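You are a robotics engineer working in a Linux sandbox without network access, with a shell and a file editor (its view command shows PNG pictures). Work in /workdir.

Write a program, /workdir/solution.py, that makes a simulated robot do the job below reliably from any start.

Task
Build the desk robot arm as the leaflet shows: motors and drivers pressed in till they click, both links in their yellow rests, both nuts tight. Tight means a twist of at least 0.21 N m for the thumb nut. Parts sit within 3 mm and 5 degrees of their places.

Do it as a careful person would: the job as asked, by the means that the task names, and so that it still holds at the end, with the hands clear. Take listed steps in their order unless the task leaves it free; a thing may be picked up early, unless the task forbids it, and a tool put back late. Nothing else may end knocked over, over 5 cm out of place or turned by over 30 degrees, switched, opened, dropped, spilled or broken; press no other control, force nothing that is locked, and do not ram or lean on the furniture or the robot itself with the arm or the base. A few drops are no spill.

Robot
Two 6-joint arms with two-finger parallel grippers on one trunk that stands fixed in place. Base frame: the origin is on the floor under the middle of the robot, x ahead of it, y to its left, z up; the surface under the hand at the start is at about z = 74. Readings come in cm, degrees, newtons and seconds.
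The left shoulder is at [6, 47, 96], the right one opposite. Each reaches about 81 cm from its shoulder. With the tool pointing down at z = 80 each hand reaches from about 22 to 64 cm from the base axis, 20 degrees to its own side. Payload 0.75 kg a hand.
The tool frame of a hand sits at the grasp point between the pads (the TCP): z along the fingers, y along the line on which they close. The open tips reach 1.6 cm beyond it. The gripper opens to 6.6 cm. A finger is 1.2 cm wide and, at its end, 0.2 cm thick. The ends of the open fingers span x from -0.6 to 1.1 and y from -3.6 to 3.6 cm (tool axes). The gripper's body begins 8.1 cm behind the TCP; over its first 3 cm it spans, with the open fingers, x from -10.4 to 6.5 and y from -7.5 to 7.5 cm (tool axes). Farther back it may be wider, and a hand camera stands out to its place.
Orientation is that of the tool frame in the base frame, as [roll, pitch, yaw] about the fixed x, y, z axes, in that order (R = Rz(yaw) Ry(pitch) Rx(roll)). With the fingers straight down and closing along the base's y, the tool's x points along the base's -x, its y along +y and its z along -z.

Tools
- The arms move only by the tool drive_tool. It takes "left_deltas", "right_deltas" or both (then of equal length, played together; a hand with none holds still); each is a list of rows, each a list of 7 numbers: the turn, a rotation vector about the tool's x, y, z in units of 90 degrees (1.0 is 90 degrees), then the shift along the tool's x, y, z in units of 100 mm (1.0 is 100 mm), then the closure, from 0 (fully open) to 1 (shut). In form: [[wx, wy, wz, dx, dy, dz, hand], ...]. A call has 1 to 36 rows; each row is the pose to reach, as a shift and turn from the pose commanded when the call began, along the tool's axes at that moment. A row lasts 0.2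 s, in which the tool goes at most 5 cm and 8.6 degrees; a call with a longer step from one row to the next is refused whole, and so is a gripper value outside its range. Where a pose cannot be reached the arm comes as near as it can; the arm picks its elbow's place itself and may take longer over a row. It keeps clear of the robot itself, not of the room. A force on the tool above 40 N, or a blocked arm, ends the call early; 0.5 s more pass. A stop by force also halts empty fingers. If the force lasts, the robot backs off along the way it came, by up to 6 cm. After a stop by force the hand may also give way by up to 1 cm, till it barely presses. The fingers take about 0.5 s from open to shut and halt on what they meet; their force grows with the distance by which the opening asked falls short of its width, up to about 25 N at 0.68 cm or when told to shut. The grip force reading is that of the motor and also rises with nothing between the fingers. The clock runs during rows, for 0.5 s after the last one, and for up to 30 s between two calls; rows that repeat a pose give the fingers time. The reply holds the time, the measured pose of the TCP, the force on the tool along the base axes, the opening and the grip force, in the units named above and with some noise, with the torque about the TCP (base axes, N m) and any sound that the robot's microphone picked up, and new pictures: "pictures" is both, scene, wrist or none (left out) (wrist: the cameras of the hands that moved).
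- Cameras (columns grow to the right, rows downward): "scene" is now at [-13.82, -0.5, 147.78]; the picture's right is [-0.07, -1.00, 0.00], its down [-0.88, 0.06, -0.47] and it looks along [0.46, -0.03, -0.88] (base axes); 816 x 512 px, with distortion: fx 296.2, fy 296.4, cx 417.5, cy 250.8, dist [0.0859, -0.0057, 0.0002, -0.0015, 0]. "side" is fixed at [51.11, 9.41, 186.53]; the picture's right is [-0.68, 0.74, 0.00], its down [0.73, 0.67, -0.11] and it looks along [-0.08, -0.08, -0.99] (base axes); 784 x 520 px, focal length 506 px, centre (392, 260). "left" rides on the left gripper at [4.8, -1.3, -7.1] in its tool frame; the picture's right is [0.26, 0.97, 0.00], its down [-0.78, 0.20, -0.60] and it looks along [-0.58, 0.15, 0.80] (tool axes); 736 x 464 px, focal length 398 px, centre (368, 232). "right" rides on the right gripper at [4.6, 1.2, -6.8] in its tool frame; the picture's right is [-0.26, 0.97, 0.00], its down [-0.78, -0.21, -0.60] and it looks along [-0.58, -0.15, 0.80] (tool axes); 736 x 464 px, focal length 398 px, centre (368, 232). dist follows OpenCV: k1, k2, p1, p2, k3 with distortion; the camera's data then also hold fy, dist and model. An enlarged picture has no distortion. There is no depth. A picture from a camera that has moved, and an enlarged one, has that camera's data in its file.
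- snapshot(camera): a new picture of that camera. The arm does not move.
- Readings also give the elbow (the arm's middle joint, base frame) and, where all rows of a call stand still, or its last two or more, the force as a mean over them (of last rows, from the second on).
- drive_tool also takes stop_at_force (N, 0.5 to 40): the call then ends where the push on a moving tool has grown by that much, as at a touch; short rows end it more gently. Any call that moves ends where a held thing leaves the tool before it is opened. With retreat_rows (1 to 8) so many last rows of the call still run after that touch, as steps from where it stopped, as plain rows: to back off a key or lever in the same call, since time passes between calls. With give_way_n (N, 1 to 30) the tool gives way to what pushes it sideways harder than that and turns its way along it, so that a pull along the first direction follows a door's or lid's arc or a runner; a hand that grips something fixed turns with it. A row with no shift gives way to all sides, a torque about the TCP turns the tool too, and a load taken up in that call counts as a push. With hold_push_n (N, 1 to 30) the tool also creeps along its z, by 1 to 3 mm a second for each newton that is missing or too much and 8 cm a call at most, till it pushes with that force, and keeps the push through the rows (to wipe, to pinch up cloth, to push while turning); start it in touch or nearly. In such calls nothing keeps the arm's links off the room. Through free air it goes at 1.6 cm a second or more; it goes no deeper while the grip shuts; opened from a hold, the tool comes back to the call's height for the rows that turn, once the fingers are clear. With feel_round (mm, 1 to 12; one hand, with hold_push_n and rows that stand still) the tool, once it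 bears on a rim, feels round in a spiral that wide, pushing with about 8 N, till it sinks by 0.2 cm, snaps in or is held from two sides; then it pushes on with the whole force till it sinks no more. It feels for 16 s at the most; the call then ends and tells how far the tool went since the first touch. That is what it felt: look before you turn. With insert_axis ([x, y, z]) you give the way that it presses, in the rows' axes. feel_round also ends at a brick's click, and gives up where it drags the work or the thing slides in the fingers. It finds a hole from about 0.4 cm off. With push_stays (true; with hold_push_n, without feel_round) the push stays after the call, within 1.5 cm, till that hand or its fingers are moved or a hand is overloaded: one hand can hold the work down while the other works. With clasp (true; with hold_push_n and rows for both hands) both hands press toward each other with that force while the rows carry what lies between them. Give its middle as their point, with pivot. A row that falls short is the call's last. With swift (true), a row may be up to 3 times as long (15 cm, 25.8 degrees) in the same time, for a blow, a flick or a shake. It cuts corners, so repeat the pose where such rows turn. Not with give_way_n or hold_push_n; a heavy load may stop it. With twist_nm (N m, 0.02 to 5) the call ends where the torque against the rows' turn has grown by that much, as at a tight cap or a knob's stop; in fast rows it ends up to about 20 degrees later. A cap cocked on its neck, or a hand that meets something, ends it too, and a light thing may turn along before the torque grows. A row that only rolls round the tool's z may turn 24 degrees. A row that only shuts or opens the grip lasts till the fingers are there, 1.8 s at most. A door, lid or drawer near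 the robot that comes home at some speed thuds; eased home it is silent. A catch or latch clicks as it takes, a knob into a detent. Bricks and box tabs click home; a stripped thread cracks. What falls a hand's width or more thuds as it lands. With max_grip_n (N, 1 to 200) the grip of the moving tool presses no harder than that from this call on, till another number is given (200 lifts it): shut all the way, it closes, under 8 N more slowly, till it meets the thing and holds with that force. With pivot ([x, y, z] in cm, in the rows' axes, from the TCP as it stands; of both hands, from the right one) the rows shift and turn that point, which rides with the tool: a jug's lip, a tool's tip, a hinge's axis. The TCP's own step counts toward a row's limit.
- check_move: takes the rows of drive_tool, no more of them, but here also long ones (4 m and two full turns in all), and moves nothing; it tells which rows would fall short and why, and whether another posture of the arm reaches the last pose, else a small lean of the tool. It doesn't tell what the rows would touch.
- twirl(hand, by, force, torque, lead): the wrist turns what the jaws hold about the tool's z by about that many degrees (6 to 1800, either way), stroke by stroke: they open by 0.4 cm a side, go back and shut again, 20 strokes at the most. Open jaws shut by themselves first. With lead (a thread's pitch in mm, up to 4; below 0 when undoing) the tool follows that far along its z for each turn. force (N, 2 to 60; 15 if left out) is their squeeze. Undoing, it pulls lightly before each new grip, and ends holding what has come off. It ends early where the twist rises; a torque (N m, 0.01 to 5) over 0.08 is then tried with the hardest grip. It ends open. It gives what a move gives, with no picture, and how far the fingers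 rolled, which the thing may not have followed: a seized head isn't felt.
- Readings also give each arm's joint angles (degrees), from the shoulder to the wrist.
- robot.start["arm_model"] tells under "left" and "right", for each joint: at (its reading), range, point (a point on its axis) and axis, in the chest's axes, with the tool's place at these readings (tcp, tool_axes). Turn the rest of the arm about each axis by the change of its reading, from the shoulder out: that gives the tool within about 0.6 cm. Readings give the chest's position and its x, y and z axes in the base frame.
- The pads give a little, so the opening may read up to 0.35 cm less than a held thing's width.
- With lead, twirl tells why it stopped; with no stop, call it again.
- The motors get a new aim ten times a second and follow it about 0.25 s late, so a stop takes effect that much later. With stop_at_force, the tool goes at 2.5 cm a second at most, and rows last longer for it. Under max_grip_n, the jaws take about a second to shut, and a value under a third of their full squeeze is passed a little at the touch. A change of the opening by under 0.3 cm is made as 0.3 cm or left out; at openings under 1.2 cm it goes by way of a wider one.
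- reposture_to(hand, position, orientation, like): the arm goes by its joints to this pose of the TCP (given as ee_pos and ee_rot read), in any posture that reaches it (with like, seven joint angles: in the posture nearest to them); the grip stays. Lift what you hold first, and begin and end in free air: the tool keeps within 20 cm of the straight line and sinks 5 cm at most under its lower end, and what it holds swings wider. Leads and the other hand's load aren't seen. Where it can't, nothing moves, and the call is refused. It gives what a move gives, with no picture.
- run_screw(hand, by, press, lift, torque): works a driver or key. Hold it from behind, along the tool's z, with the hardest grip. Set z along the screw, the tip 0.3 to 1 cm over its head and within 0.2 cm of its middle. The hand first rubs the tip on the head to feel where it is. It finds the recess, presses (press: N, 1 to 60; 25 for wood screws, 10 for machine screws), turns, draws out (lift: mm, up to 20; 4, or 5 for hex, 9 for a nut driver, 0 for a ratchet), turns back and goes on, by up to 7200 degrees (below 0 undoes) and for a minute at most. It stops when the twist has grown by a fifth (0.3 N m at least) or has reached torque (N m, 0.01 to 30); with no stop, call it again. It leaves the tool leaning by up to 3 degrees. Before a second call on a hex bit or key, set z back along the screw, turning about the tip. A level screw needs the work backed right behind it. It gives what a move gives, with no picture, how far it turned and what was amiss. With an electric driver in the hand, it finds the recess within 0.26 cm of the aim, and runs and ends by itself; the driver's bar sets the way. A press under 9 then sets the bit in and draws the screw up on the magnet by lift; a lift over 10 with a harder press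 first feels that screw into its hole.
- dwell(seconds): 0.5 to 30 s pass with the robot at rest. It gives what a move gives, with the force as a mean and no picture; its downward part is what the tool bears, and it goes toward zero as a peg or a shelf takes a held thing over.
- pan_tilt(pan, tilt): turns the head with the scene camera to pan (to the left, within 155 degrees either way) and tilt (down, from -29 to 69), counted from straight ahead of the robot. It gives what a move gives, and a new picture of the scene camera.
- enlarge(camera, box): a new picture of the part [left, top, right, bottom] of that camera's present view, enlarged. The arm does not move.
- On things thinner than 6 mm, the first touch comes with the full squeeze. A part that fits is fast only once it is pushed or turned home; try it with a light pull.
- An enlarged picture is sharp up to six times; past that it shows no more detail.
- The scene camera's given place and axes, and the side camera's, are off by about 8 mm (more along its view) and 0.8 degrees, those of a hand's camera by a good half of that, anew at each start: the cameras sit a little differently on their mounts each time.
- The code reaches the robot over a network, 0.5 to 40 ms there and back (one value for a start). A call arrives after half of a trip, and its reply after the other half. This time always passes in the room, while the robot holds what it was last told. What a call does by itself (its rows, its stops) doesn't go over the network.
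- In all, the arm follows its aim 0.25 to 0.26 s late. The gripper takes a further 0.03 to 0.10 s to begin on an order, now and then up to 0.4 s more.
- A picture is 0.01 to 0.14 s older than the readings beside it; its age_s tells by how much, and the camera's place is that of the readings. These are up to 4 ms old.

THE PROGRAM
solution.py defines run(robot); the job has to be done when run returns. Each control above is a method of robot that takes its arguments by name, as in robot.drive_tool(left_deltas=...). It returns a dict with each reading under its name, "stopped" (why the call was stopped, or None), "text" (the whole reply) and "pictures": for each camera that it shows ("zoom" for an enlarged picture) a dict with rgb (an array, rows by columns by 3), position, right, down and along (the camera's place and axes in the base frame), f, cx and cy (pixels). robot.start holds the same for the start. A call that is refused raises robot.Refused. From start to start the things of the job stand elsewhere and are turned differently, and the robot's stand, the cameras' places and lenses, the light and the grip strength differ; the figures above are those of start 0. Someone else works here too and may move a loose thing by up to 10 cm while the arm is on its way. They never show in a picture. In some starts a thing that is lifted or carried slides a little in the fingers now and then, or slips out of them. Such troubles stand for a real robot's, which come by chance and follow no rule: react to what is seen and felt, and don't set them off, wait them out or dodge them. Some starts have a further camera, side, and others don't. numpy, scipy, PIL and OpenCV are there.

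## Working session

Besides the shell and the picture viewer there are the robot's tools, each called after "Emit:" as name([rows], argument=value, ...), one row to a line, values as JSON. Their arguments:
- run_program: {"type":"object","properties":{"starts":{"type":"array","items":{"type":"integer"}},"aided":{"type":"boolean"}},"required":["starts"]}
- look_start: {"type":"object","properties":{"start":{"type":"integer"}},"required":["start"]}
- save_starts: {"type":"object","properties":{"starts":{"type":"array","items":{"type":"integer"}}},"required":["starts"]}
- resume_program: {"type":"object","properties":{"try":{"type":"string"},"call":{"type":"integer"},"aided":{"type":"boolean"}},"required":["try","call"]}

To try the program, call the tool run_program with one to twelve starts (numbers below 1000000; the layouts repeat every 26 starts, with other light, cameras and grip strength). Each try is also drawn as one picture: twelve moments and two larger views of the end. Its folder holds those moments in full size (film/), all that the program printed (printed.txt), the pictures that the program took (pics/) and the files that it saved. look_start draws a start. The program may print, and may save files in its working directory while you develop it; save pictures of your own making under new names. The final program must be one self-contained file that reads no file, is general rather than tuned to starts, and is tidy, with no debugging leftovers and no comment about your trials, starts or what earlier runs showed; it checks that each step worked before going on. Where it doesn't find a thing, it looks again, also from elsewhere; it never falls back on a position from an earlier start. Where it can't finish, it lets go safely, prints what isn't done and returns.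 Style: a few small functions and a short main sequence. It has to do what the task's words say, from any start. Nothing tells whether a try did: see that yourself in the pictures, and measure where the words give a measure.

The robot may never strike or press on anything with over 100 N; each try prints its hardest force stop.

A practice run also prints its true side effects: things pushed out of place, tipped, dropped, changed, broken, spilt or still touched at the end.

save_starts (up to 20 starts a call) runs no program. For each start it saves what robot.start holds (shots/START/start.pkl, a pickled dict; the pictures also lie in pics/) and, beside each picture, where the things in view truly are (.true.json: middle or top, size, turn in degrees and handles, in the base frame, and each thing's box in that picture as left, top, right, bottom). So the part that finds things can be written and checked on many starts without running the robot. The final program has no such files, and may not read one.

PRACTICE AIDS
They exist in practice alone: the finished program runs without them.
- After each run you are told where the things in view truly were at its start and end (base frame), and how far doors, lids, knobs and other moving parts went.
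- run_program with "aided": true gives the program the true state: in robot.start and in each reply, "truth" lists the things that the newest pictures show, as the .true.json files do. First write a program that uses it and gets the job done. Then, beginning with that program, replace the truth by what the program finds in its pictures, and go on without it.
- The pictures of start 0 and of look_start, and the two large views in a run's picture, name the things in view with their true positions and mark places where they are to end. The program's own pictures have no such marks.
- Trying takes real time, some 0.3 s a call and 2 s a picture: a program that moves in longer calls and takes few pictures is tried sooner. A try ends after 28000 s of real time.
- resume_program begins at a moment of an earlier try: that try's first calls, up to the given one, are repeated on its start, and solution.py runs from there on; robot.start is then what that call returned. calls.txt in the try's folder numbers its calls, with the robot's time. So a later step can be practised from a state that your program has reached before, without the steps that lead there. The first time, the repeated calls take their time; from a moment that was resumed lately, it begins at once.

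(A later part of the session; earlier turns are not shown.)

```bash
cd /workdir; cat src/a_geom.py src/b_edges.py src/c_models.py
```

```text
from collections import namedtuple
from itertools import product

import cv2
import numpy as np
from scipy.optimize import least_squares
from scipy.spatial import ConvexHull
from scipy.spatial.transform import Rotation

RAD = np.pi / 180
X, Y, UP = np.eye(3)
DOWN = np.diag([-1.0, 1.0, -1.0])
TABLE = 74.0


def turn(axis, degrees):
    return cv2.Rodrigues(np.asarray(axis, float) * degrees * RAD)[0]


def pose(place=(0, 0, 0), yaw=0.0, axes=None):
    T = np.eye(4)
    T[:3, :3] = turn(UP, yaw) if axes is None else axes
    T[:3, 3] = place
    return T


def inv(T):
    return pose(-T[:3, :3].T @ T[:3, 3], axes=T[:3, :3].T)


def apply(T, points):
    return np.asarray(points, float) @ T[:3, :3].T + T[:3, 3]


def twist(v):
    """The pose for a shift v[:3] (cm) and a rotation vector v[3:] (radians)."""
    return pose(v[:3], axes=cv2.Rodrigues(np.array(v[3:], float))[0])


def untwist(T):
    return np.r_[T[:3, 3], Rotation.from_matrix(T[:3, :3]).as_rotvec()]


def unit(v):
    v = np.asarray(v, float)
    return v / np.maximum(np.linalg.norm(v, axis=-1, keepdims=True), 1e-9)


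def wrap(angle, period=360.0):
    return (angle + period / 2) % period - period / 2


def yaw_of(T):
    return np.degrees(np.arctan2(T[1, 0], T[0, 0]))


def lean_of(T):
    return np.degrees(np.arccos(np.clip(T[2, 2], -1, 1)))


def ring(r, z, n=24, at=(0, 0), start=0.0):
    a = np.radians(start + np.arange(n) * 360 / n)
    return np.c_[at[0] + r * np.cos(a), at[1] + r * np.sin(a), np.full(n, z)]


def rect(x, y, z, at=(0, 0)):
    return np.array([[at[0] + i * x / 2, at[1] + j * y / 2, z] for i, j in ((1, 1), (-1, 1), (-1, -1), (1, -1))])
# ---------------------------------------------------------------- fitting shapes to pictures

class Shape:
    """Edges to look for in a picture, and the convex lumps that hide them and take up room."""

    def __init__(self):
        self.edges = np.zeros((0, 7))
        self.lumps = []
        self.faces = []

    def add(self, points, tangents, radius=0.0):
        self.edges = np.r_[self.edges, np.c_[points, tangents, np.broadcast_to(radius, len(points))]]

    def line(self, a, b, n, radius=0.0):
        """A straight edge or, with a radius, one outline of a rod about that line."""
        a, b = np.array(a, float), np.array(b, float)
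        along = (np.arange(n)[:, None] + 0.8) / (n + 0.6)
        self.add(a + along * (b - a), np.tile(unit(b - a), (n, 1)), radius)

    def loop(self, corners, step, radius=0.0):
        for a, b in zip(corners, np.roll(corners, -1, 0)):
            self.line(a, b, int(np.ceil(np.linalg.norm(b - a) / step)), radius)

    def circle(self, r, z, n, at=(0, 0)):
        self.add(ring(r, z, n, at), ring(1, 0, n, start=90))

    def sides(self, r, low, high, n, at=(0, 0)):
        self.line((*at, low), (*at, high), n, r)
        self.line((*at, high), (*at, low), n, r)

    def lump(self, *corners):
        corners = np.vstack(corners)
        self.lumps.append(corners)
        self.faces.append(np.unique(ConvexHull(corners).equations.round(5), axis=0))

    def drum(self, r, low, high, at=(0, 0), top=None):
        self.lump(ring(r, low, 24, at), ring(top or r, high, 24, at))

    def join(self, other, T, edges=True):
        if edges:
            self.add(apply(T, other.edges[:, :3]), other.edges[:, 3:6] @ T[:3, :3].T, other.edges[:, 6])
        self.lumps += [apply(T, lump) for lump in other.lumps]
        self.faces += [faces @ inv(T) for faces in other.faces]
        return self

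    def hides(self, eye, points, slack=0.03):
        hidden = np.zeros(len(points), bool)
        for faces in self.faces:
            near = faces[:, :3] @ eye + faces[:, 3] + slack
            far = points @ faces[:, :3].T + faces[:, 3] + slack
            cut = near / (near - far + 1e-12)
            enter = np.where((near > 0) & (far <= 0), cut, 0).max(1)
            leave = np.where((near <= 0) & (far > 0), cut, 1).min(1)
            hidden |= (enter < leave) & ~((near > 0) & (far > 0)).any(1)
        return hidden


def sample(image, pixels):
    grid = (pixels.reshape(len(pixels), -1, 2) - 0.5).astype(np.float32)
    values = [cv2.remap(image, rows, None, cv2.INTER_LINEAR, borderMode=cv2.BORDER_REPLICATE)
              for rows in np.array_split(grid, len(grid) // 30000 + 1)]
    return np.concatenate(values).reshape(*pixels.shape[:-1], -1)


def camera_pose(picture):
    axes = np.array([picture["right"], picture["down"], picture["along"]], float).T
    return pose(picture["position"], axes=Rotation.from_matrix(axes).as_matrix())


class View:
    """A picture with the pose of its camera and a mask of the pixels that are not to be used."""

    def __init__(self, picture, camera):
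        self.rgb = np.asarray(picture["rgb"], np.float32)
        self.rgb = self.rgb * np.float32(140 / max(np.percentile(self.rgb[::4, ::4], 75), 20))
        self.smooth = cv2.GaussianBlur(self.rgb, (0, 0), 0.7)
        self.focal = float(picture["f"])
        self.centre = np.array([picture["cx"], picture["cy"]], float)
        self.camera = camera
        self.mask = np.zeros(self.rgb.shape[:2], np.uint8)
        self.fields = {}

    def project(self, points):
        local = apply(inv(self.camera), points)
        return self.centre + self.focal * local[..., :2] / np.maximum(local[..., 2:], 0.3)

    def cover(self, shape, T, margin=4):
        for lump in shape.lumps:
            hull = cv2.convexHull(self.project(apply(T, lump)).round().astype(np.int32))
            cv2.fillConvexPoly(self.mask, hull, 1)
            cv2.polylines(self.mask, [hull], True, 1, 2 * margin)

    def shows(self, pixels):
        size = np.array(self.mask.shape[::-1])
        column, row = np.moveaxis(np.clip(pixels, 0, size - 1).astype(int), -1, 0)
        return ((pixels > 3) & (pixels < size - 3)).all(-1) & (self.mask[row, column] == 0)

    def outline(self, shape, T):
        """The edge points that should show: in the shape's frame, as pixels, and their normals there."""
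        eye = apply(inv(T), self.camera[:3, 3])
        points, tangents, radius = np.split(shape.edges, [3, 6], 1)
        sight = np.cross(np.cross(tangents, points - eye), tangents)
        sine = np.clip(radius / np.linalg.norm(sight, axis=1, keepdims=True), -1, 1)
        points = points + radius * (np.sqrt(1 - sine ** 2) * np.cross(unit(sight), tangents) - sine * unit(sight))
        pixels = self.project(apply(T, points))
        keep = self.shows(pixels)
        keep[keep] = ~shape.hides(eye, points[keep])
        points, pixels = points[keep], pixels[keep]
        along = unit(self.project(apply(T, points + 1e-3 * tangents[keep])) - pixels)
        return points, pixels, along[:, ::-1] * [-1, 1]

    def field(self, blur):
        """How strongly, and in which direction, an edge runs near each pixel."""
        if blur not in self.fields:
            image = cv2.GaussianBlur(self.rgb, (0, 0), 1.0)
            x, y = cv2.Sobel(image, -1, 1, 0) / 8, cv2.Sobel(image, -1, 0, 1) / 8
            field = np.dstack([(x * x - y * y).mean(2), 2 * (x * y).mean(2)])
            field /= (x * x + y * y).mean(2)[..., None] + 16
            self.fields[blur] = cv2.GaussianBlur(field * (self.mask == 0)[..., None], (0, 0), blur)
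        return self.fields[blur]

    def nearest_edges(self, pixels, normals, reach):
        """How far along each normal the likeliest edge lies, and whether there is one."""
        steps = np.arange(-reach - 1, reach + 1.01, 0.5)
        across = (normals[:, ::-1] * [1, -1])[:, None, None] * np.array([[-1.2], [0], [1.2]])
        profile = sample(self.smooth, (pixels[:, None] + steps[:, None] * normals[:, None])[:, :, None] + across).mean(2)
        slope = np.linalg.norm(profile[:, 2:] - profile[:, :-2], axis=2) / np.sqrt(3)
        before, peak, after, steps = slope[:, :-2], slope[:, 1:-1], slope[:, 2:], steps[2:-2]
        score = ((peak > before) & (peak >= after) & (peak > 2.5)) * np.sqrt(peak) * np.exp(-1.4 * (steps / reach) ** 2)
        best = np.arange(len(pixels)), score.argmax(1)
        bend = np.minimum(before[best] - 2 * peak[best] + after[best], -1e-6)
        return steps[best[1]] + 0.25 * (before[best] - after[best]) / bend, score[best] > 0


def slide(view, shape, T, reach, blur=1.5, step=2):
    """The score and pose after the shift across the picture that lays the shape best on its edges."""
    points, pixels, normals = view.outline(shape, T)
    if len(points) < 12:
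        return 0.0, T
    steps = np.arange(-(reach // step), reach // step + 1) * step
    shifts = np.stack(np.meshgrid(steps, steps), -1).reshape(-1, 2)
    doubled = np.c_[normals[:, 0] ** 2 - normals[:, 1] ** 2, 2 * normals[:, 0] * normals[:, 1]]
    scores = np.einsum("psk,pk->s", sample(view.field(blur), pixels[:, None] + shifts), doubled) / (len(points) + 12)
    depth = apply(inv(view.camera) @ T, points)[:, 2].mean()
    return scores.max(), pose(view.camera[:3, :2] @ shifts[scores.argmax()] * depth / view.focal) @ T


Fit = namedtuple("Fit", "pose share count information")


def refine(views, shape, T, spread, prior=None, reaches=(8, 6, 4, 3, 2, 2)):
    """Fit the pose to the edges. It may differ from prior by about spread (cm and degrees, own axes)."""
    prior = T if prior is None else prior
    stiffness = np.diag(1 / (np.array(spread) * [1, 1, 1, RAD, RAD, RAD]) ** 2)
    for reach in reaches:
        rows, misses, count = [np.zeros((0, 6))], [np.zeros(0)], 0
        for view in views:
            points, pixels, normals = view.outline(shape, T)
            if len(points):
                offsets, found = view.nearest_edges(pixels, normals, reach)
                seen = inv(view.camera) @ T
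                local = apply(seen, points)
                pull = np.c_[normals, -(normals * local[:, :2]).sum(1) / local[:, 2]] * view.focal / local[:, 2:] @ seen[:3, :3]
                rows.append(np.c_[pull, np.cross(points, pull)][found])
                misses.append(offsets[found])
                count += len(points)
        rows, misses = np.vstack(rows), np.concatenate(misses)
        step, drift = np.zeros(6), untwist(inv(prior) @ T)
        for _ in range(6):
            weighted = rows.T / (1 + (4 * (misses - rows @ step) / reach) ** 2) ** 1.5
            step = np.linalg.solve(weighted @ rows + stiffness, weighted @ misses - stiffness @ drift)
        T = T @ twist(step)
    return Fit(T, (abs(misses - rows @ step) < 1).sum() / max(count, 50), count, weighted @ rows + stiffness)
# ---------------------------------------------------------------- the kit and the hand (cm)

def socket(x, y, low, high, wall):
    shape = Shape()
    for a, b in zip(rect(x, y, low), np.roll(rect(x, y, low), 1, 0)):
        outer = np.array([a, b])
        inner = outer - np.sign(outer) * [wall, wall, 0]
        shape.lump(outer, inner, outer + UP * (high - low), inner + UP * (high - low - 0.25))
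    shape.loop(rect(x, y, high), 0.4)
    return shape


def rest(height):
    shape = Shape()
    shape.loop(rect(1.2, 4.39, -0.545), 0.45)
    shape.lump(rect(1.2, 4.39, -0.545), rect(1.2, 4.39, 0))
    shape.lump(rect(1.0, 1.2, 1.5 - height), rect(1.0, 1.2, -0.545))
    for i in (-1, 1):
        shape.line((0.6 * i, -1.85, 0), (0.6 * i, 1.85, 0), 8)
        shape.line((-0.6, 2.195 * i, 0.86), (0.6, 2.195 * i, 0.86), 3)
        shape.lump(rect(1.2, 0.35, 0, (0, 2.02 * i)), rect(1.2, 0.15, 0.86, (0, 2.12 * i)))
        for j in (-1, 1):
            shape.line((0.6 * j, 2.195 * i, -0.545), (0.6 * j, 2.195 * i, 0.86), 3)
    return shape


def base_shape():
    shape, post, cup = Shape(), (-8.49, -3.0), (11.36, -2.5)
    shape.loop(rect(28.79, 12.79, 0.877), 0.7, 0.605)
    shape.lump(rect(30, 14, 0.1), rect(30, 14, 1.12), rect(29.27, 13.27, 1.48))
    shape.loop(rect(9.51, 3.96, 1.56, (1.38, -4.6)), 0.45)
    shape.circle(1.835, 3.92, 40, post)
    shape.circle(1.865, 1.48, 30, post)
    shape.sides(1.865, 1.48, 3.92, 6, post)
    shape.drum(1.835, 1.48, 3.92, post)
    shape.sides(0.49, 3.92, 8.08, 10, post)
    shape.drum(0.49, 3.92, 8.08, post)
    shape.drum(0.38, 8.08, 9.3, post)
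    shape.circle(0.3, 9.4, 12, post)
    shape.join(socket(3.5, 3.5, 1.48, 1.98, 0.27), pose((-12.11, -3.0, 0)))
    shape.loop(rect(2.96, 2.96, 1.73, (-12.11, -3.0)), 0.4)
    for x in (-1.21, 3.97):
        shape.join(socket(2.28, 2.87, 1.56, 2.23, 0.3), pose((x, -4.6, 0)))
        shape.loop(rect(2.28, 2.87, 1.56, (x, -4.6)), 0.45)
        shape.loop(rect(1.68, 2.27, 1.56, (x, -4.6)), 0.45)
    for r, z in ((1.75, 1.83), (1.75, 1.48), (1.33, 1.48)):
        shape.circle(r, z, 24, cup)
    outer, inner = ring(1.75, 1.48, 12, cup), ring(1.33, 1.48, 12, cup)
    for i in range(12):
        wall = np.array([outer[i], outer[i - 1], inner[i], inner[i - 1]])
        shape.lump(wall, wall + 0.35 * UP)
    shape.join(rest(4.85), pose((0.88, 2.29, 4.85), 30))
    return shape.join(rest(8.38), pose((8.37, -0.88, 8.38), -30))


def fingers(opening):
    """The two fingers in the tool frame."""
    shape = Shape()
    sections = ((1.62, 0.795, -0.205, 0, 0.165), (-2.5, 1.625, -1.695, 0.415, 1.985),
                (-3.4, 2.6, -2.1, 0.5, 2.45), (-6, 2.9, -3, 0.7, 2.7))
    for side in (1, -1):
        tip, middle, knee, root = (np.array([[x, side * (opening / 2 + y), z] for x, y in
                                             ((front, inner), (back, inner), (back, outer), (front, outer))])
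                                   for z, front, back, inner, outer in sections)
        shape.line(tip[0], tip[1], 8)
        shape.line(tip[0], tip[3], 2)
        shape.line(tip[1], middle[1], 16)
        shape.line(tip[3], middle[3], 16)
        shape.lump(tip, middle)
        shape.lump(middle, knee, root)
    return shape


def turned(circles, drums):
    """A round part from its rims (radius, height) and its drums (radius, from, to; a cone with a top radius)."""
    shape = Shape()
    for r, z in circles:
        shape.circle(r, z, int(14 + 16 * r))
    for r, low, high, *top in drums:
        shape.drum(r, low, high, (0, 0), *top)
        if not top:
            shape.sides(r, low, high, int(2 + 3 * (high - low)))
    return shape


def gear(teeth, root, tip, hub, top, bore):
    shape = turned([(hub - 0.05, top), (bore, top), (hub, 0.8)], [(hub, 0.8, top)])
    shape.drum(tip, 0, 0.8)
    for k in range(teeth):
        for side in (-1, 1):
            flank = np.c_[np.linspace(root, tip, 3), side * np.array([0.165, 0.145, 0.06]), [0.8] * 3]
            flank = apply(pose(yaw=k * 360 / teeth), flank)
            shape.line(flank[0], flank[1], 1)
            shape.line(flank[1], flank[2], 1)
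    return shape


def motor(top):
    shape = turned([(1.1, top + 0.22), (0.17, top + 1.7)], [(0.25, top + 0.3, top + 1.6)])
    shape.drum(1.05, top, top + 0.22)
    shape.lump(rect(2.72, 2.72, 0.05), rect(2.72, 2.72, top - 0.05))
    for side, z in ((2.7, top - 0.06), (2.77, top - 0.51), (2.73, 0.55), (2.79, 0.11)):
        shape.loop(rect(side, side, z), 0.4)
    for x, y, _ in rect(2.32, 2.32, 0):
        shape.sides(0.23, 0.7, top - 0.7, 4, (x, y))
    return shape


def driver():
    shape = Shape()
    for x, y, low, high in ((1.58, 2.18, 0.02, 0.84), (1.8, 2.4, 0.84, 0.98), (1.26, 1.8, 0.98, 2.4)):
        shape.lump(rect(x, y, low), rect(x, y, high))
        shape.loop(rect(x, y, high if x < 1.5 else low), 0.25)
        if high - low > 0.5:
            for corner in rect(x, y, low + 0.1):
                shape.line(corner, corner + (high - low - 0.2) * UP, 3)
    shape.loop(rect(1.8, 2.4, 0.98), 0.3)
    return shape


def link(length):
    """A link with its hexagon at the origin and its other end on the x axis."""
    shape, arc = Shape(), ring(1, 0, 28, start=90)[:15]
    for z in (0.01, 1.36):
        for side, x in ((1, 0), (-1, length)):
            shape.add(side * 1.78 * arc + (x, 0, z), np.cross(UP, arc))
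            shape.line((0, side * 1.78, z), (length, side * 1.78, z), 26)
    shape.lump(*(side * 1.78 * arc + (x, 0, z) for side, x in ((1, 0), (-1, length)) for z in (0, 1.36)))
    shape.loop(ring(1.13, 2.1, 6), 0.3)
    shape.loop(ring(1.13, 1.38, 6), 0.4)
    shape.lump(ring(1.13, 2.1, 6), ring(1.13, 1.38, 6))
    shape.circle(0.52, 2.1, 18)
    return shape


def upper_link():
    post = turned([(1.5, 2.75), (1.59, 1.4), (0.3, 8.0)], [(1.59, 1.4, 2.72), (0.49, 2.75, 6.7), (0.39, 6.8, 7.9)])
    shape = link(12).join(post, pose((12, 0, 0)))
    shape.loop(rect(2.97, 2.97, 1.66, (8.39, 0)), 0.4)
    return shape.join(socket(3.44, 3.44, 1.4, 1.88, 0.25), pose((8.39, 0, 0)))


def forearm():
    shape = link(11)
    shape.circle(0.84, 1.4, 26, (11, 0))
    return shape


def block():
    shape = Shape()
    shape.loop(rect(5, 5, 3.1), 0.5)
    shape.loop(rect(5, 5, 0), 0.5)
    shape.lump(rect(5, 5, 0), rect(5, 5, 3.1))
    for corner in rect(5, 5, 0):
        shape.line(corner, corner + 3.1 * UP, 5)
    return shape


def slab(x, y, z):
    shape = Shape()
    shape.lump(rect(x, y, 0), rect(x, y, z))
    return shape


def leaflet():
    """The leaflet, leaning back from the middle of its foot."""
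    shape, slope = Shape(), pose(axes=turn(Y, -60))
    shape.loop(apply(slope, rect(30, 42.3, 0.2, (15, 0))), 0.6)
    shape.lump(apply(slope, rect(7, 42.3, 0, (3.5, 0))), apply(slope, rect(7, 42.3, 0.3, (3.5, 0))))
    for x in np.arange(8.5, 30, 3):
        shape.lump(apply(slope, rect(3, 42.2, 0, (x, 0))), apply(slope, rect(3, 42.2, 0.3, (x, 0))))
    return shape


def hand_body():
    shape = Shape()
    for x, y, at, near, far in ((7, 16, 0, -7.7, -13), (9, 10, 0, -13, -24), (4.4, 6.4, 5, -6, -12.5), (8, 8, -6.9, -8.1, -17.5)):
        shape.lump(rect(x, y, near, (at, 0)), rect(x, y, far, (at, 0)))
    return shape


# Hue, saturation and brightness, from and to, in a picture in which the table is a grey of brightness 1.
WHITE, DARK = [((-30, 0, 1.14), (330, 0.28, 9))], [((-30, 0, 0), (330, 0.35, 0.68))]
RED, ORANGE, WOOD, BRASS, GREEN, BLUE, PURPLE = ([((low, 0.35, 0.15), (high, 1, 9))] for low, high in
                                                 ((-15, 11), (11, 28), (20, 35), (32, 55), (110, 175), (200, 240), (255, 300)))

# period: the turn after which a thing looks the same. A grip's frame lies between the fingertips, which close along its y.
LEANS = (0, 8, -8, 16, -16, 22, -24, 28, -32, 34, 40, 46)
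Kind = namedtuple("Kind", "name shape colours period grips leans", defaults=((), LEANS))
Grip = namedtuple("Grip", "frame width")


def across(width, height, x=0.0, yaws=(0,)):
    return [Grip(pose((x, 0, height), yaw), width) for yaw in yaws]


BASE = Kind("base", base_shape(), DARK, 360)
LEAFLET = Kind("leaflet", leaflet(), WHITE + DARK, 70)
BLOCK = Kind("block", block(), WOOD, 90)
UPPER_LINK = Kind("upper link", upper_link(), ORANGE, 360,
                  across(3.56, 0.35, 1.2, (0, 180)) + across(3.56, 0.35, 4.6, (0, 180)) + across(3.18, 1.7, 12, range(0, 360, 30)))
FOREARM = Kind("forearm link", forearm(), WHITE, 360,
               across(3.56, 0.35, 1.5, (0, 180)) + across(3.56, 0.35, 8, (0, 180)) + across(1.96, 1.55, 0, range(0, 360, 60)))
LARGE_GEAR = Kind("large gear", gear(24, 2.15, 2.6, 1.39, 1.8, 0.58), WHITE, 15, across(2.78, 1.0))
SMALL_GEAR = Kind("small gear", gear(12, 0.95, 1.4, 0.69, 1.7, 0.28), BLUE, 30, across(1.38, 1.0))
TALL_MOTOR = Kind("tall motor", motor(4.6), DARK, 90, across(2.8, 2.6))
SHORT_MOTOR = Kind("short motor", motor(3.2), DARK, 90, across(2.8, 1.6))
DRIVER = Kind("driver", driver(), PURPLE, 180, across(1.8, 1.25) + across(1.26, 1.25, 0, (90,)))
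BEARING = Kind("bearing", turned([(1.24, 0.9), (0.78, 0.9), (0.54, 0.86), (1.48, 0.84), (1.48, 0.06)],
                                 [(1.48, 0.05, 0.88)]), DARK, 15, across(2.96, 0.3))
CUP = Kind("cup", turned([(1.29, 0.03), (0.89, 1.3), (0.88, 2.29), (0.54, 2.4)],
                         [(1.28, 0, 0.85, 0.7), (0.89, 1.3, 2.38)]), GREEN, 15, across(1.75, 1.55))
BUSH = Kind("bush", turned([(0.77, 0.04), (1.18, 1.43), (1.14, 2.38), (0.47, 2.4)],
                           [(0.79, 0, 1.43), (1.18, 1.43, 2.38)]), RED, 15, across(2.36, 1.7))
NUT = Kind("nut", turned([(1.41, 0.55), (1.32, 1.6), (0.51, 1.6)],
                         [(0.8, 0, 0.5), (1.41, 0.55, 1.55)]), BRASS, 15, across(2.8, 0.75, -0.3))
ROD = Kind("rod", turned([(0.98, 10.11), (0.98, 11.59)],
                         [(0.4, 0.1, 10.11), (0.98, 10.11, 11.55)]), DARK, 15, across(1.92, 10.5))
HANDLES = ((Kind("pedestal", None, None, 15, across(3.7, 2.1, 0.2), range(20, 65, 4)), pose((-8.49, -3, 0))),
           (Kind("rest", None, None, 180, across(4.4, 6.9) + across(1.2, 6.9, 0, (90,)), range(20, 70, 4)), pose((8.37, -0.88, 0), -30)))

# A seat lies on the base or on the part of an earlier step. Its part meets it this high (entry) above its place.
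Step = namedtuple("Step", "kind parent seat entry")
STEPS = {
    "cup": Step(CUP, "base", pose((11.36, -2.5, 1.5)), 0.4),
    "first driver": Step(DRIVER, "base", pose((-1.21, -4.6, 1.56)), 0.7),
    "second driver": Step(DRIVER, "base", pose((3.97, -4.6, 1.56)), 0.7),
    "shoulder bearing": Step(BEARING, "base", pose((-8.49, -3, 3.92)), 5.5),
    "tall motor": Step(TALL_MOTOR, "base", pose((-12.11, -3, 1.5)), 0.5),
    "upper link": Step(UPPER_LINK, "base", pose((-8.49, -3, 4.83), 30), 4.6),
    "shoulder small gear": Step(SMALL_GEAR, "tall motor", pose((0, 0, 4.8), 15), 1.5),
    "shoulder large gear": Step(LARGE_GEAR, "upper link", pose((0, 0, 1.4)), 3.2),
    "shoulder nut": Step(NUT, "upper link", pose((0, 0, 3.2)), 1.4),
    "elbow bearing": Step(BEARING, "upper link", pose((12, 0, 2.73)), 5.3),
    "short motor": Step(SHORT_MOTOR, "upper link", pose((8.39, 0, 1.4)), 0.5),
    "forearm link": Step(FOREARM, "upper link", pose((12, 0, 3.6), -60), 4.4),
    "elbow small gear": Step(SMALL_GEAR, "short motor", pose((0, 0, 3.4), 15), 1.5),
    "elbow large gear": Step(LARGE_GEAR, "forearm link", pose((0, 0, 1.4)), 3.0),
    "elbow nut": Step(NUT, "forearm link", pose((0, 0, 3.2)), 1.2),
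    "bush": Step(BUSH, "forearm link", pose((11, 0, 0)), 1.4),
    "rod": Step(ROD, "bush", pose((0, 0, -6)), 8.4),
}
```

```bash
cd /workdir; cat src/d_arm.py src/e_calib.py src/f_find.py
```

```text
# ---------------------------------------------------------------- the arms

class Mishap(Exception):
    """Something went wrong that a new look and another try may mend."""


class Arm:
    """One arm. Its poses are true ones: the readings, corrected by the offsets that calibrate() finds."""

    PLAY = np.array([0.15, 1.1, 0.35, 0.12, 0.2, 0.13])  # degrees by which friction holds each joint back
    STIFFNESS = np.array([165, 175, 420, 65, 105, 17])  # N m per radian

    def __init__(self, robot, side):
        self.robot, self.side = robot, side
        model = robot.start["arm_model"][side]
        shoulder, elbow, wrist, tcp = np.array([*(model["point"][i] for i in (1, 3, 5)), model["tcp"]])
        self.shoulder = shoulder + np.round(robot.start["chest position"], 1)
        self.upper, self.fore, self.hand = np.linalg.norm([elbow - shoulder, wrist - elbow, tcp - wrist], axis=1)
        bend = np.degrees(np.arccos((elbow - shoulder)[2] / self.upper)) - model["at"][1]
        self.limits = np.array(model["range"])[[0, 1, 3, 4, 5, 6]] + np.array([[0, bend, -bend, 0, 0, 0]]).T
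        self.offsets, self.slack, self.lead = np.zeros((3, 6))
        self.closure, self.load, self.clicked = 0.0, None, False
        self.read(robot.start)
        self.mount = self.given_mount = inv(self.tool) @ camera_pose(robot.start["pictures"][side])

    def forward(self, q):
        plane = turn(UP, q[0])
        fore = plane @ turn(Y, q[1] + q[2])
        axes = fore @ turn(UP, q[3]) @ turn(Y, q[4]) @ turn(UP, q[5])
        upper = plane @ turn(Y, q[1])[:, 2]
        return pose(self.shoulder + self.upper * upper + self.fore * fore[:, 2] + self.hand * axes[:, 2], axes=axes)

    def inverse(self, T):
        x, y, z = T[:3, 3] - self.hand * T[:3, 2] - self.shoulder
        cosine = (x * x + y * y + z * z - self.upper ** 2 - self.fore ** 2) / (2 * self.upper * self.fore)
        waist, elbow = np.arctan2(y, x), np.arccos(np.clip(cosine, -1, 1))
        lift = np.arctan2(np.hypot(x, y), z) - np.arctan2(self.fore * np.sin(elbow), self.upper + self.fore * np.cos(elbow))
        R = (turn(UP, waist / RAD) @ turn(Y, (lift + elbow) / RAD)).T @ T[:3, :3]
        return np.degrees([waist, lift, elbow, np.arctan2(R[1, 2], R[0, 2]), np.arccos(R[2, 2]), np.arctan2(R[2, 1], -R[2, 0])])

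    def leeway(self, T):
        """By how many degrees the joints stay clear of their ends and of a stretched elbow or wrist."""
        q = self.inverse(T) - self.offsets
        return min(*(self.limits[:, 1] - 3 - abs(q)), q[2] - 14, q[2] + self.offsets[2] - 14, q[4] - 12, 120 - abs(q[3]))

    def within_reach(self, T):
        wrist = T[:3, 3] - self.hand * T[:3, 2] - self.shoulder
        excess = np.linalg.norm(wrist) - 0.995 * (self.upper + self.fore)
        return pose(-unit(wrist * [1, 1, 0]) * 1.1 * max(excess, 0)) @ T

    def read(self, reply):
        self.reply = reply
        axes = Rotation.from_euler("xyz", reply[self.side + "_ee_rot"], degrees=True).as_matrix()
        self.joints = self.inverse(pose(reply[self.side + "_ee_pos"], axes=axes))
        self.opening = reply[self.side + "_opening"]
        self.clicked |= any(line.startswith("heard") and ("snap" in line or "click" in line) for line in reply["text"].splitlines())

    @property
    def tool(self):
        return self.forward(self.joints + self.offsets)

    def rows(self, path):
        """The rows for these poses. Each joint is led by the lag that its friction gives it."""
        aims, before = [self.forward(self.joints + self.lead)], self.joints + self.lead - self.slack
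        for T in path:
            q = self.inverse(T) - self.offsets
            self.slack = np.clip(self.slack + (q - before) * self.PLAY / 0.04, -self.PLAY, self.PLAY)
            aims += self.line(aims[-1], self.forward(q + self.slack), 4.1)
            before = q
        return [self.row(aim) for aim in aims[1:]], before + self.slack

    def row(self, aim):
        step = untwist(inv(self.forward(self.joints + self.lead)) @ aim)
        return [*map(float, step[3:] / (90 * RAD)), *map(float, step[:3] / 10), self.closure]

    def drive(self, rows, aim, touching=False, **options):
        """Run the rows and note how far the command now leads the joints; in touch, that is what presses."""
        was = self.joints, self.lead, self.slack  # DBG
        before = self.joints
        self.read(self.robot.drive_tool(**{self.side + "_deltas": rows}, pictures="none", **options))
        DRIVES.append((LOG["calls"], self.side, len(rows), touching, *was, aim, self.joints, self.reply[self.side + "_wrist_force"], bool(self.load)))  # DBG
        self.lead = aim - self.joints
        if self.reply["stopped"]:
            self.slack, self.lead = np.zeros((2, 6))
        elif not touching:
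            sliding = self.slack / self.PLAY * (self.joints - before) > 0.2
            self.slack = self.lead = np.where(sliding, self.slack, np.clip(self.lead, -self.PLAY, self.PLAY))
        if self.load and self.opening < self.load.grip.width - 0.7:
            raise Mishap(f"the {self.load.kind.name} slipped out of the fingers")
        if self.reply["stopped"] and not touching:
            raise Mishap(self.reply["stopped"])

    def line(self, a, b, pace):
        shift, spin = b[:3, 3] - a[:3, 3], Rotation.from_matrix(a[:3, :3].T @ b[:3, :3]).as_rotvec(degrees=True)
        n = int(max(np.linalg.norm(shift) / pace, np.linalg.norm(spin) / (2 * pace))) + 1
        return [pose(a[:3, 3] + shift * i / n, axes=a[:3, :3] @ turn(spin, i / n)) for i in range(1, n + 1)]

    def sweep(self, a, b, pace):
        """Poses from a to b along which the wrist goes straight and the hand turns as its joints allow."""
        p, q = self.inverse(a), self.inverse(b)
        wrists = [T[:3, 3] - self.hand * T[:3, 2] for T in (a, b)]
        leans = [Rotation.from_matrix((turn(UP, j[0]) @ DOWN).T @ T[:3, :3] @ turn(UP, -j[5])).as_rotvec() for T, j in ((a, p), (b, q))]
        for n in range(1, 200):
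            path = []
            for k in np.arange(n + 1) / n:
                wrist = wrists[0] + k * (wrists[1] - wrists[0])
                waist = np.degrees(np.arctan2(*(wrist - self.shoulder)[1::-1]))
                axes = turn(UP, waist) @ DOWN @ turn(leans[0] + k * (leans[1] - leans[0]), 1 / RAD) @ turn(UP, p[5] + k * (q[5] - p[5]))
                path.append(pose(wrist + self.hand * axes[:, 2], axes=axes))
            if all(len(self.line(u, v, pace)) == 1 for u, v in zip(path, path[1:])):
                return path[1:]

    def follow(self, path, **options):
        for first in range(0, len(path), 18):
            self.drive(*self.rows(path[first:first + 18]), **options)

    def move(self, goal, pace=2.0, **options):
        self.follow(self.line(self.forward(self.joints + self.lead - self.slack + self.offsets), goal, pace), **options)

    def miss(self, goal):
        error = untwist(inv(self.tool) @ goal)
        return np.linalg.norm(error[:3]) + 4 * np.linalg.norm(error[3:])

    def settle(self, goal, within=0.15):
        for _ in range(5):
            if self.miss(goal) < within:
                break
            self.move(goal, 0.7)

    def levers(self, point):
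        """For a degree of each joint: how far a point that rides with the tool goes, and how far the tool turns."""
        about = pose(point)
        moved = [inv(about) @ self.forward(self.joints + self.offsets + step) @ inv(self.tool) @ about for step in np.eye(6) * 0.01]
        return np.array([untwist(T) for T in moved]) * 100 / [1, 1, 1, RAD, RAD, RAD]

    def lead_through(self, leads, rest=0):
        aims = [self.forward(self.joints + lead) for lead in (self.lead, *leads)]
        rows = [self.row(T) for a, b in zip(aims, aims[1:]) for T in self.line(a, b, 1.5)]
        self.drive(rows + rows[-1:] * rest, self.joints + leads[-1], touching=True)

    def nudge(self, point, shift, spin):
        """Shift a point a little and spin the tool about the vertical. Waist and elbow, which stick most, keep still."""
        step, before = np.zeros(6), self.joints
        step[[1, 3, 4, 5]] = np.linalg.solve(self.levers(point)[np.ix_([1, 3, 4, 5], [0, 1, 2, 5])].T, [*shift, spin])
        self.slack = self.PLAY * np.sign(step) * (abs(step) > 0.05)
        self.lead_through([step + self.slack])
        self.lead = np.where(np.sign(step) * (self.joints - before) > 0.06, self.slack, self.lead)

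    def press(self, force, sway=0.0, spin=0.0):
        """Lead each joint just so far that the fingertips bear straight down with this force, swaying and spinning to and fro first."""
        levers, phases = self.levers(apply(self.tool, (0, 0, 1.6))), np.arange(24 * (sway > 0), -1, -1) * np.pi / 4
        forces = np.c_[sway * np.cos(phases) * (phases > 0), sway * np.sin(phases), np.full(len(phases), -force)]
        leads = forces @ levers[:, :3].T / (100 * RAD ** 2 * self.STIFFNESS)
        self.slack = np.zeros(6)
        self.lead_through(leads + np.outer(spin * np.sin(phases * 2 / 3), np.linalg.inv(levers)[5]), 1)

    def grip(self, opening, **options):
        self.closure = float(np.clip(1 - opening / 6.6, 0, 1))
        self.drive([[0, 0, 0, 0, 0, 0, self.closure]] * 2, self.joints + self.lead, touching=True, **options)

    def look(self):
        """A new view of the hand's camera, with the fingers masked."""
        aim = self.joints + self.lead
        self.read(self.robot.dwell(seconds=0.5))
        picture = self.robot.snapshot(camera=self.side)["pictures"][self.side]
        self.joints = self.inverse(camera_pose(picture) @ inv(self.given_mount))
        self.lead = aim - self.joints
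        view = View(picture, self.tool @ self.mount)
        view.cover(fingers(self.opening), self.tool)
        return view

    def find_mount(self, picture):
        """Correct the camera's place on the hand by where the fingers show."""
        shape, spread = fingers(self.opening), (0.5, 0.5, 0.5, 0.25, 0.25, 0.25)
        dark = View(picture, np.eye(4))
        dark.rgb, dark.smooth = np.clip(dark.rgb, 40, 110), np.clip(dark.smooth, 40, 110)
        given = inv(self.mount)
        T = max((slide(dark, shape, pose(unit(given[:3, 3]) * d) @ given, 90, 3, 3) for d in np.arange(-2.1, 2.2, 0.3)),
                key=lambda found: found[0])[1]
        T = refine([dark], shape, T, spread, given, (8, 6, 4)).pose
        fit = refine([View(picture, np.eye(4))], shape, T, spread, given, (3, 2, 2))
        self.mount = inv(fit.pose)
        return fit
def upright(place, yaw=0.0, lean=0.0):
    """A tool pose whose camera looks toward yaw, with the fingers leaning that way from straight down."""
    return pose(place, axes=turn(UP, yaw) @ turn(Y, -lean) @ DOWN)


def bearing_to(arm, place):
    return np.degrees(np.arctan2(place[1] - arm.shoulder[1], place[0] - arm.shoulder[0]))


def fit_arms(arms, sightings, base):
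    """Find the joint offsets and camera mounts with which all sightings show one base lying on the table."""
    mounts = [arm.mount for arm in arms]

    def placed(x):
        return pose((*x[:2], TABLE), x[2])

    def misses(x):
        errors = [(x[:3] - [*base[:2, 3], yaw_of(base)]) / 10]
        for arm, mount, own in zip(arms, mounts, x[3:].reshape(-1, 12)):
            errors += [own[:6] / 3, own[6:9] / 0.03, own[9:] / 0.004]
            for _, joints, fit in (s for s in sightings if s[0] is arm):
                seen = inv(arm.forward(joints + own[:6]) @ mount @ twist(own[6:])) @ placed(x)
                doubt = 0.25 * np.linalg.inv(fit.information) + np.diag([0.03] * 3 + [0.0015] * 3) ** 2
                errors.append(np.linalg.solve(np.linalg.cholesky(doubt), untwist(inv(fit.pose) @ seen)))
        return np.concatenate(errors)

    guess = np.r_[base[:2, 3], yaw_of(base), np.concatenate([np.r_[arm.offsets, np.zeros(6)] for arm in arms])]
    result = least_squares(misses, guess, loss="soft_l1", f_scale=2, x_scale="jac")
    for arm, own in zip(arms, result.x[3:].reshape(-1, 12)):
        arm.offsets = own[:6]
    return placed(result.x), result.x[3:].reshape(-1, 12)[:, 6:], result.fun


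def sight_base(view, shape, guess):
    starts = [slide(view, shape, pose(UP * lift) @ guess @ pose(yaw=yaw), 72, 2.5, 3)
              for yaw in (-8, -4, 0, 4, 8) for lift in (-1, 1)]
    starts.sort(key=lambda found: -found[0])
    fits = [refine([view], shape, T, (3, 3, 3, 6, 6, 6), reaches=(14, 10, 8, 6, 4, 3, 2, 2)) for _, T in starts[:4]]
    return max(fits, key=lambda fit: fit.share)


def calibrate(arms, base, park):
    shape, sightings = base_shape(), []
    for arm in arms:
        toward = bearing_to(arm, base[:3, 3])
        for roll, height, lean in ((0, 17, 0), (-55, 15, 0), (55, 15, 0), (0, 15, 22), (30, 24, -12), (-30, 24, 10)):
            goal = upright((0, 0, 0), toward + roll, lean)
            ray = (goal @ arm.mount)[:3, 2]
            eye = base[:3, 3] + ray * (height + 7) / ray[2]
            goal[:3, 3] = eye - (goal @ arm.mount)[:3, 3]
            for _ in range(25):
                goal[:2, 3] += unit(arm.shoulder[:2] - goal[:2, 3]) * (arm.leeway(goal) < 6)
            arm.follow(arm.sweep(arm.tool, goal, 3.2))
            view = arm.look()
            fit = sight_base(view, shape, base)
            if fit.share > 0.55 and fit.count > 150:
                sightings.append((arm, arm.joints, fit._replace(pose=inv(view.camera) @ fit.pose)))
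                base, tweaks, errors = fit_arms(arms, sightings, base)
        park(arm)
    for arm, tweak in zip(arms, tweaks):
        arm.mount = arm.mount @ twist(tweak)
    return base
# ---------------------------------------------------------------- finding things on the table

def overview(robot):
    """The whole table as one sharp view, put together from enlarged pieces of the head camera's picture."""
    whole = robot.pan_tilt(pan=0, tilt=49)["pictures"]["scene"]
    rgb, focal, centre = np.zeros((900, 2100, 3), np.uint8), 1150, np.array([1050, 420])
    half = whole["f"] * np.array([0.35, 0.22])
    for aim in ((-0.5, -0.13), (0.5, -0.13), (0, -0.13), (-0.6, 0.17), (0.6, 0.17), (0, 0.17)):
        middle = np.clip(whole["f"] * np.array(aim) + (whole["cx"], whole["cy"]), half, whole["rgb"].shape[1::-1] - half)
        piece = robot.enlarge(camera="scene", box=[*map(int, middle - half), *map(int, middle + half)])["pictures"]["zoom"]
        scale = focal / piece["f"]
        shift = centre - scale * np.array([piece["cx"], piece["cy"]]) + (scale - 1) / 2
        cv2.warpAffine(piece["rgb"], np.c_[scale * np.eye(2), shift], (2100, 900), rgb, cv2.INTER_CUBIC, cv2.BORDER_TRANSPARENT)
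    return View({"rgb": rgb, "f": focal, "cx": centre[0], "cy": centre[1]}, camera_pose(piece))


def read_table(view):
    """The view's colours relative to the bare table's, and the outline of the table in the view."""
    small = cv2.resize(view.rgb, None, fx=0.1, fy=0.1, interpolation=cv2.INTER_AREA)
    v, u = np.mgrid[-1:1:small.shape[0] * 1j, -1:1:small.shape[1] * 1j]
    terms = np.dstack([u ** i * v ** j for i in range(3) for j in range(3 - i)])
    middle = (abs(u) < 0.45) & (abs(v - 0.15) < 0.3)
    plain = np.median(small[middle], axis=0)
    for _ in range(8):
        labels = cv2.connectedComponents((abs(small / plain - 1).max(2) < 0.1).astype(np.uint8), connectivity=4)[1]
        bare = labels == 1 + np.bincount(labels[middle], minlength=2)[1:].argmax()
        plain = np.maximum(terms @ np.linalg.lstsq(terms[bare], small[bare], rcond=None)[0], 40).astype(np.float32)
    colours = cv2.cvtColor(view.smooth / cv2.resize(plain, view.mask.shape[::-1]), cv2.COLOR_RGB2HSV)
    colours[..., 0] = (colours[..., 0] + 30) % 360 - 30
    return colours, cv2.convexHull(np.argwhere(bare)[:, ::-1] * 10 + 5)[:, 0]


def on_table(view, pixels):
    rays = np.c_[(pixels - view.centre) / view.focal, np.ones(len(pixels))] @ view.camera[:3, :3].T
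    return view.camera[:3, 3] + rays * (TABLE - view.camera[2, 3]) / rays[:, 2:]


def scatter(corners, n, evenness):
    return np.random.default_rng(0).dirichlet(np.full(len(corners), evenness), n) @ corners


def likely_places(view, shade, kind):
    """Poses on the table in which the thing would fill a patch of its colour, with their scores."""
    body = max(kind.shape.lumps, key=lambda lump: np.ptp(lump[:, :2], axis=0).sum())
    middle, extent = body.mean(0) * [1, 1, 0], np.ptp(body[:, :2], axis=0)
    inside, rim, step = scatter(body - middle, 60, 2 / len(body)), Shape(), 0.3 + extent.max() / 50
    rim.loop(rect(*(extent + 4 * step), 0), 2 * step)
    spots = np.mgrid[18:86:step, -72:72:step, TABLE:TABLE + 1].reshape(3, -1).T
    spots = spots[sample(cv2.blur(shade, (21, 21)), view.project(spots + body[:, 2].mean() * UP))[:, 0] > 0.12]
    places = []
    for yaw in np.arange(-kind.period / 2, kind.period / 2, min(kind.period / 3, 15, 100 / extent.max())) if len(spots) else ():
        T = pose(yaw=yaw)
        front = rim.edges[apply(T, rim.edges[:, 3:6])[:, 1] < 0.3, :3]
        filled, spilt = (sample(shade, view.project(spots[:, None] + apply(T, p))).mean((1, 2)) for p in (inside, front))
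        match = filled - 0.6 * spilt
        for _ in range(3):
            best = spots[match.argmax()]
            places.append((match.max(), pose(best) @ T @ pose(-middle)))
            match = match * (np.linalg.norm(spots - best, axis=1) > 0.7 * extent.max())
    return sorted(places, key=lambda place: -place[0])[:24]


def search(view, colours, outline, kind, hints=()):
    """The pose of the likeliest thing of this kind on the uncovered part of the table, or None."""
    shade = np.any([cv2.inRange(colours, *span) for span in kind.colours], axis=0) & (view.mask == 0)
    places = likely_places(view, cv2.blur(shade * cv2.fillConvexPoly(np.zeros(shade.shape, np.float32), outline, 1), (5, 5)), kind)
    places = [(match, *slide(view, kind.shape, T, 14)) for match, T in places + [(0.9, T) for T in hints] if match > 0.3]
    fits = [(match, refine([view], kind.shape, T, (1, 1, 0.1, 0.3, 0.3, 8), pose((*T[:2, 3], TABLE), yaw_of(T)), (8, 5, 3, 2, 2)))
            for match, _, T in sorted(places, key=lambda place: -place[0] - 2 * place[1])[:8]]
    fits = [(match / 2 + fit.share, fit.pose) for match, fit in fits if match > 0.45 and fit.share > 0.55]
    return max(fits, key=lambda found: found[0], default=(0, None))[1]
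```

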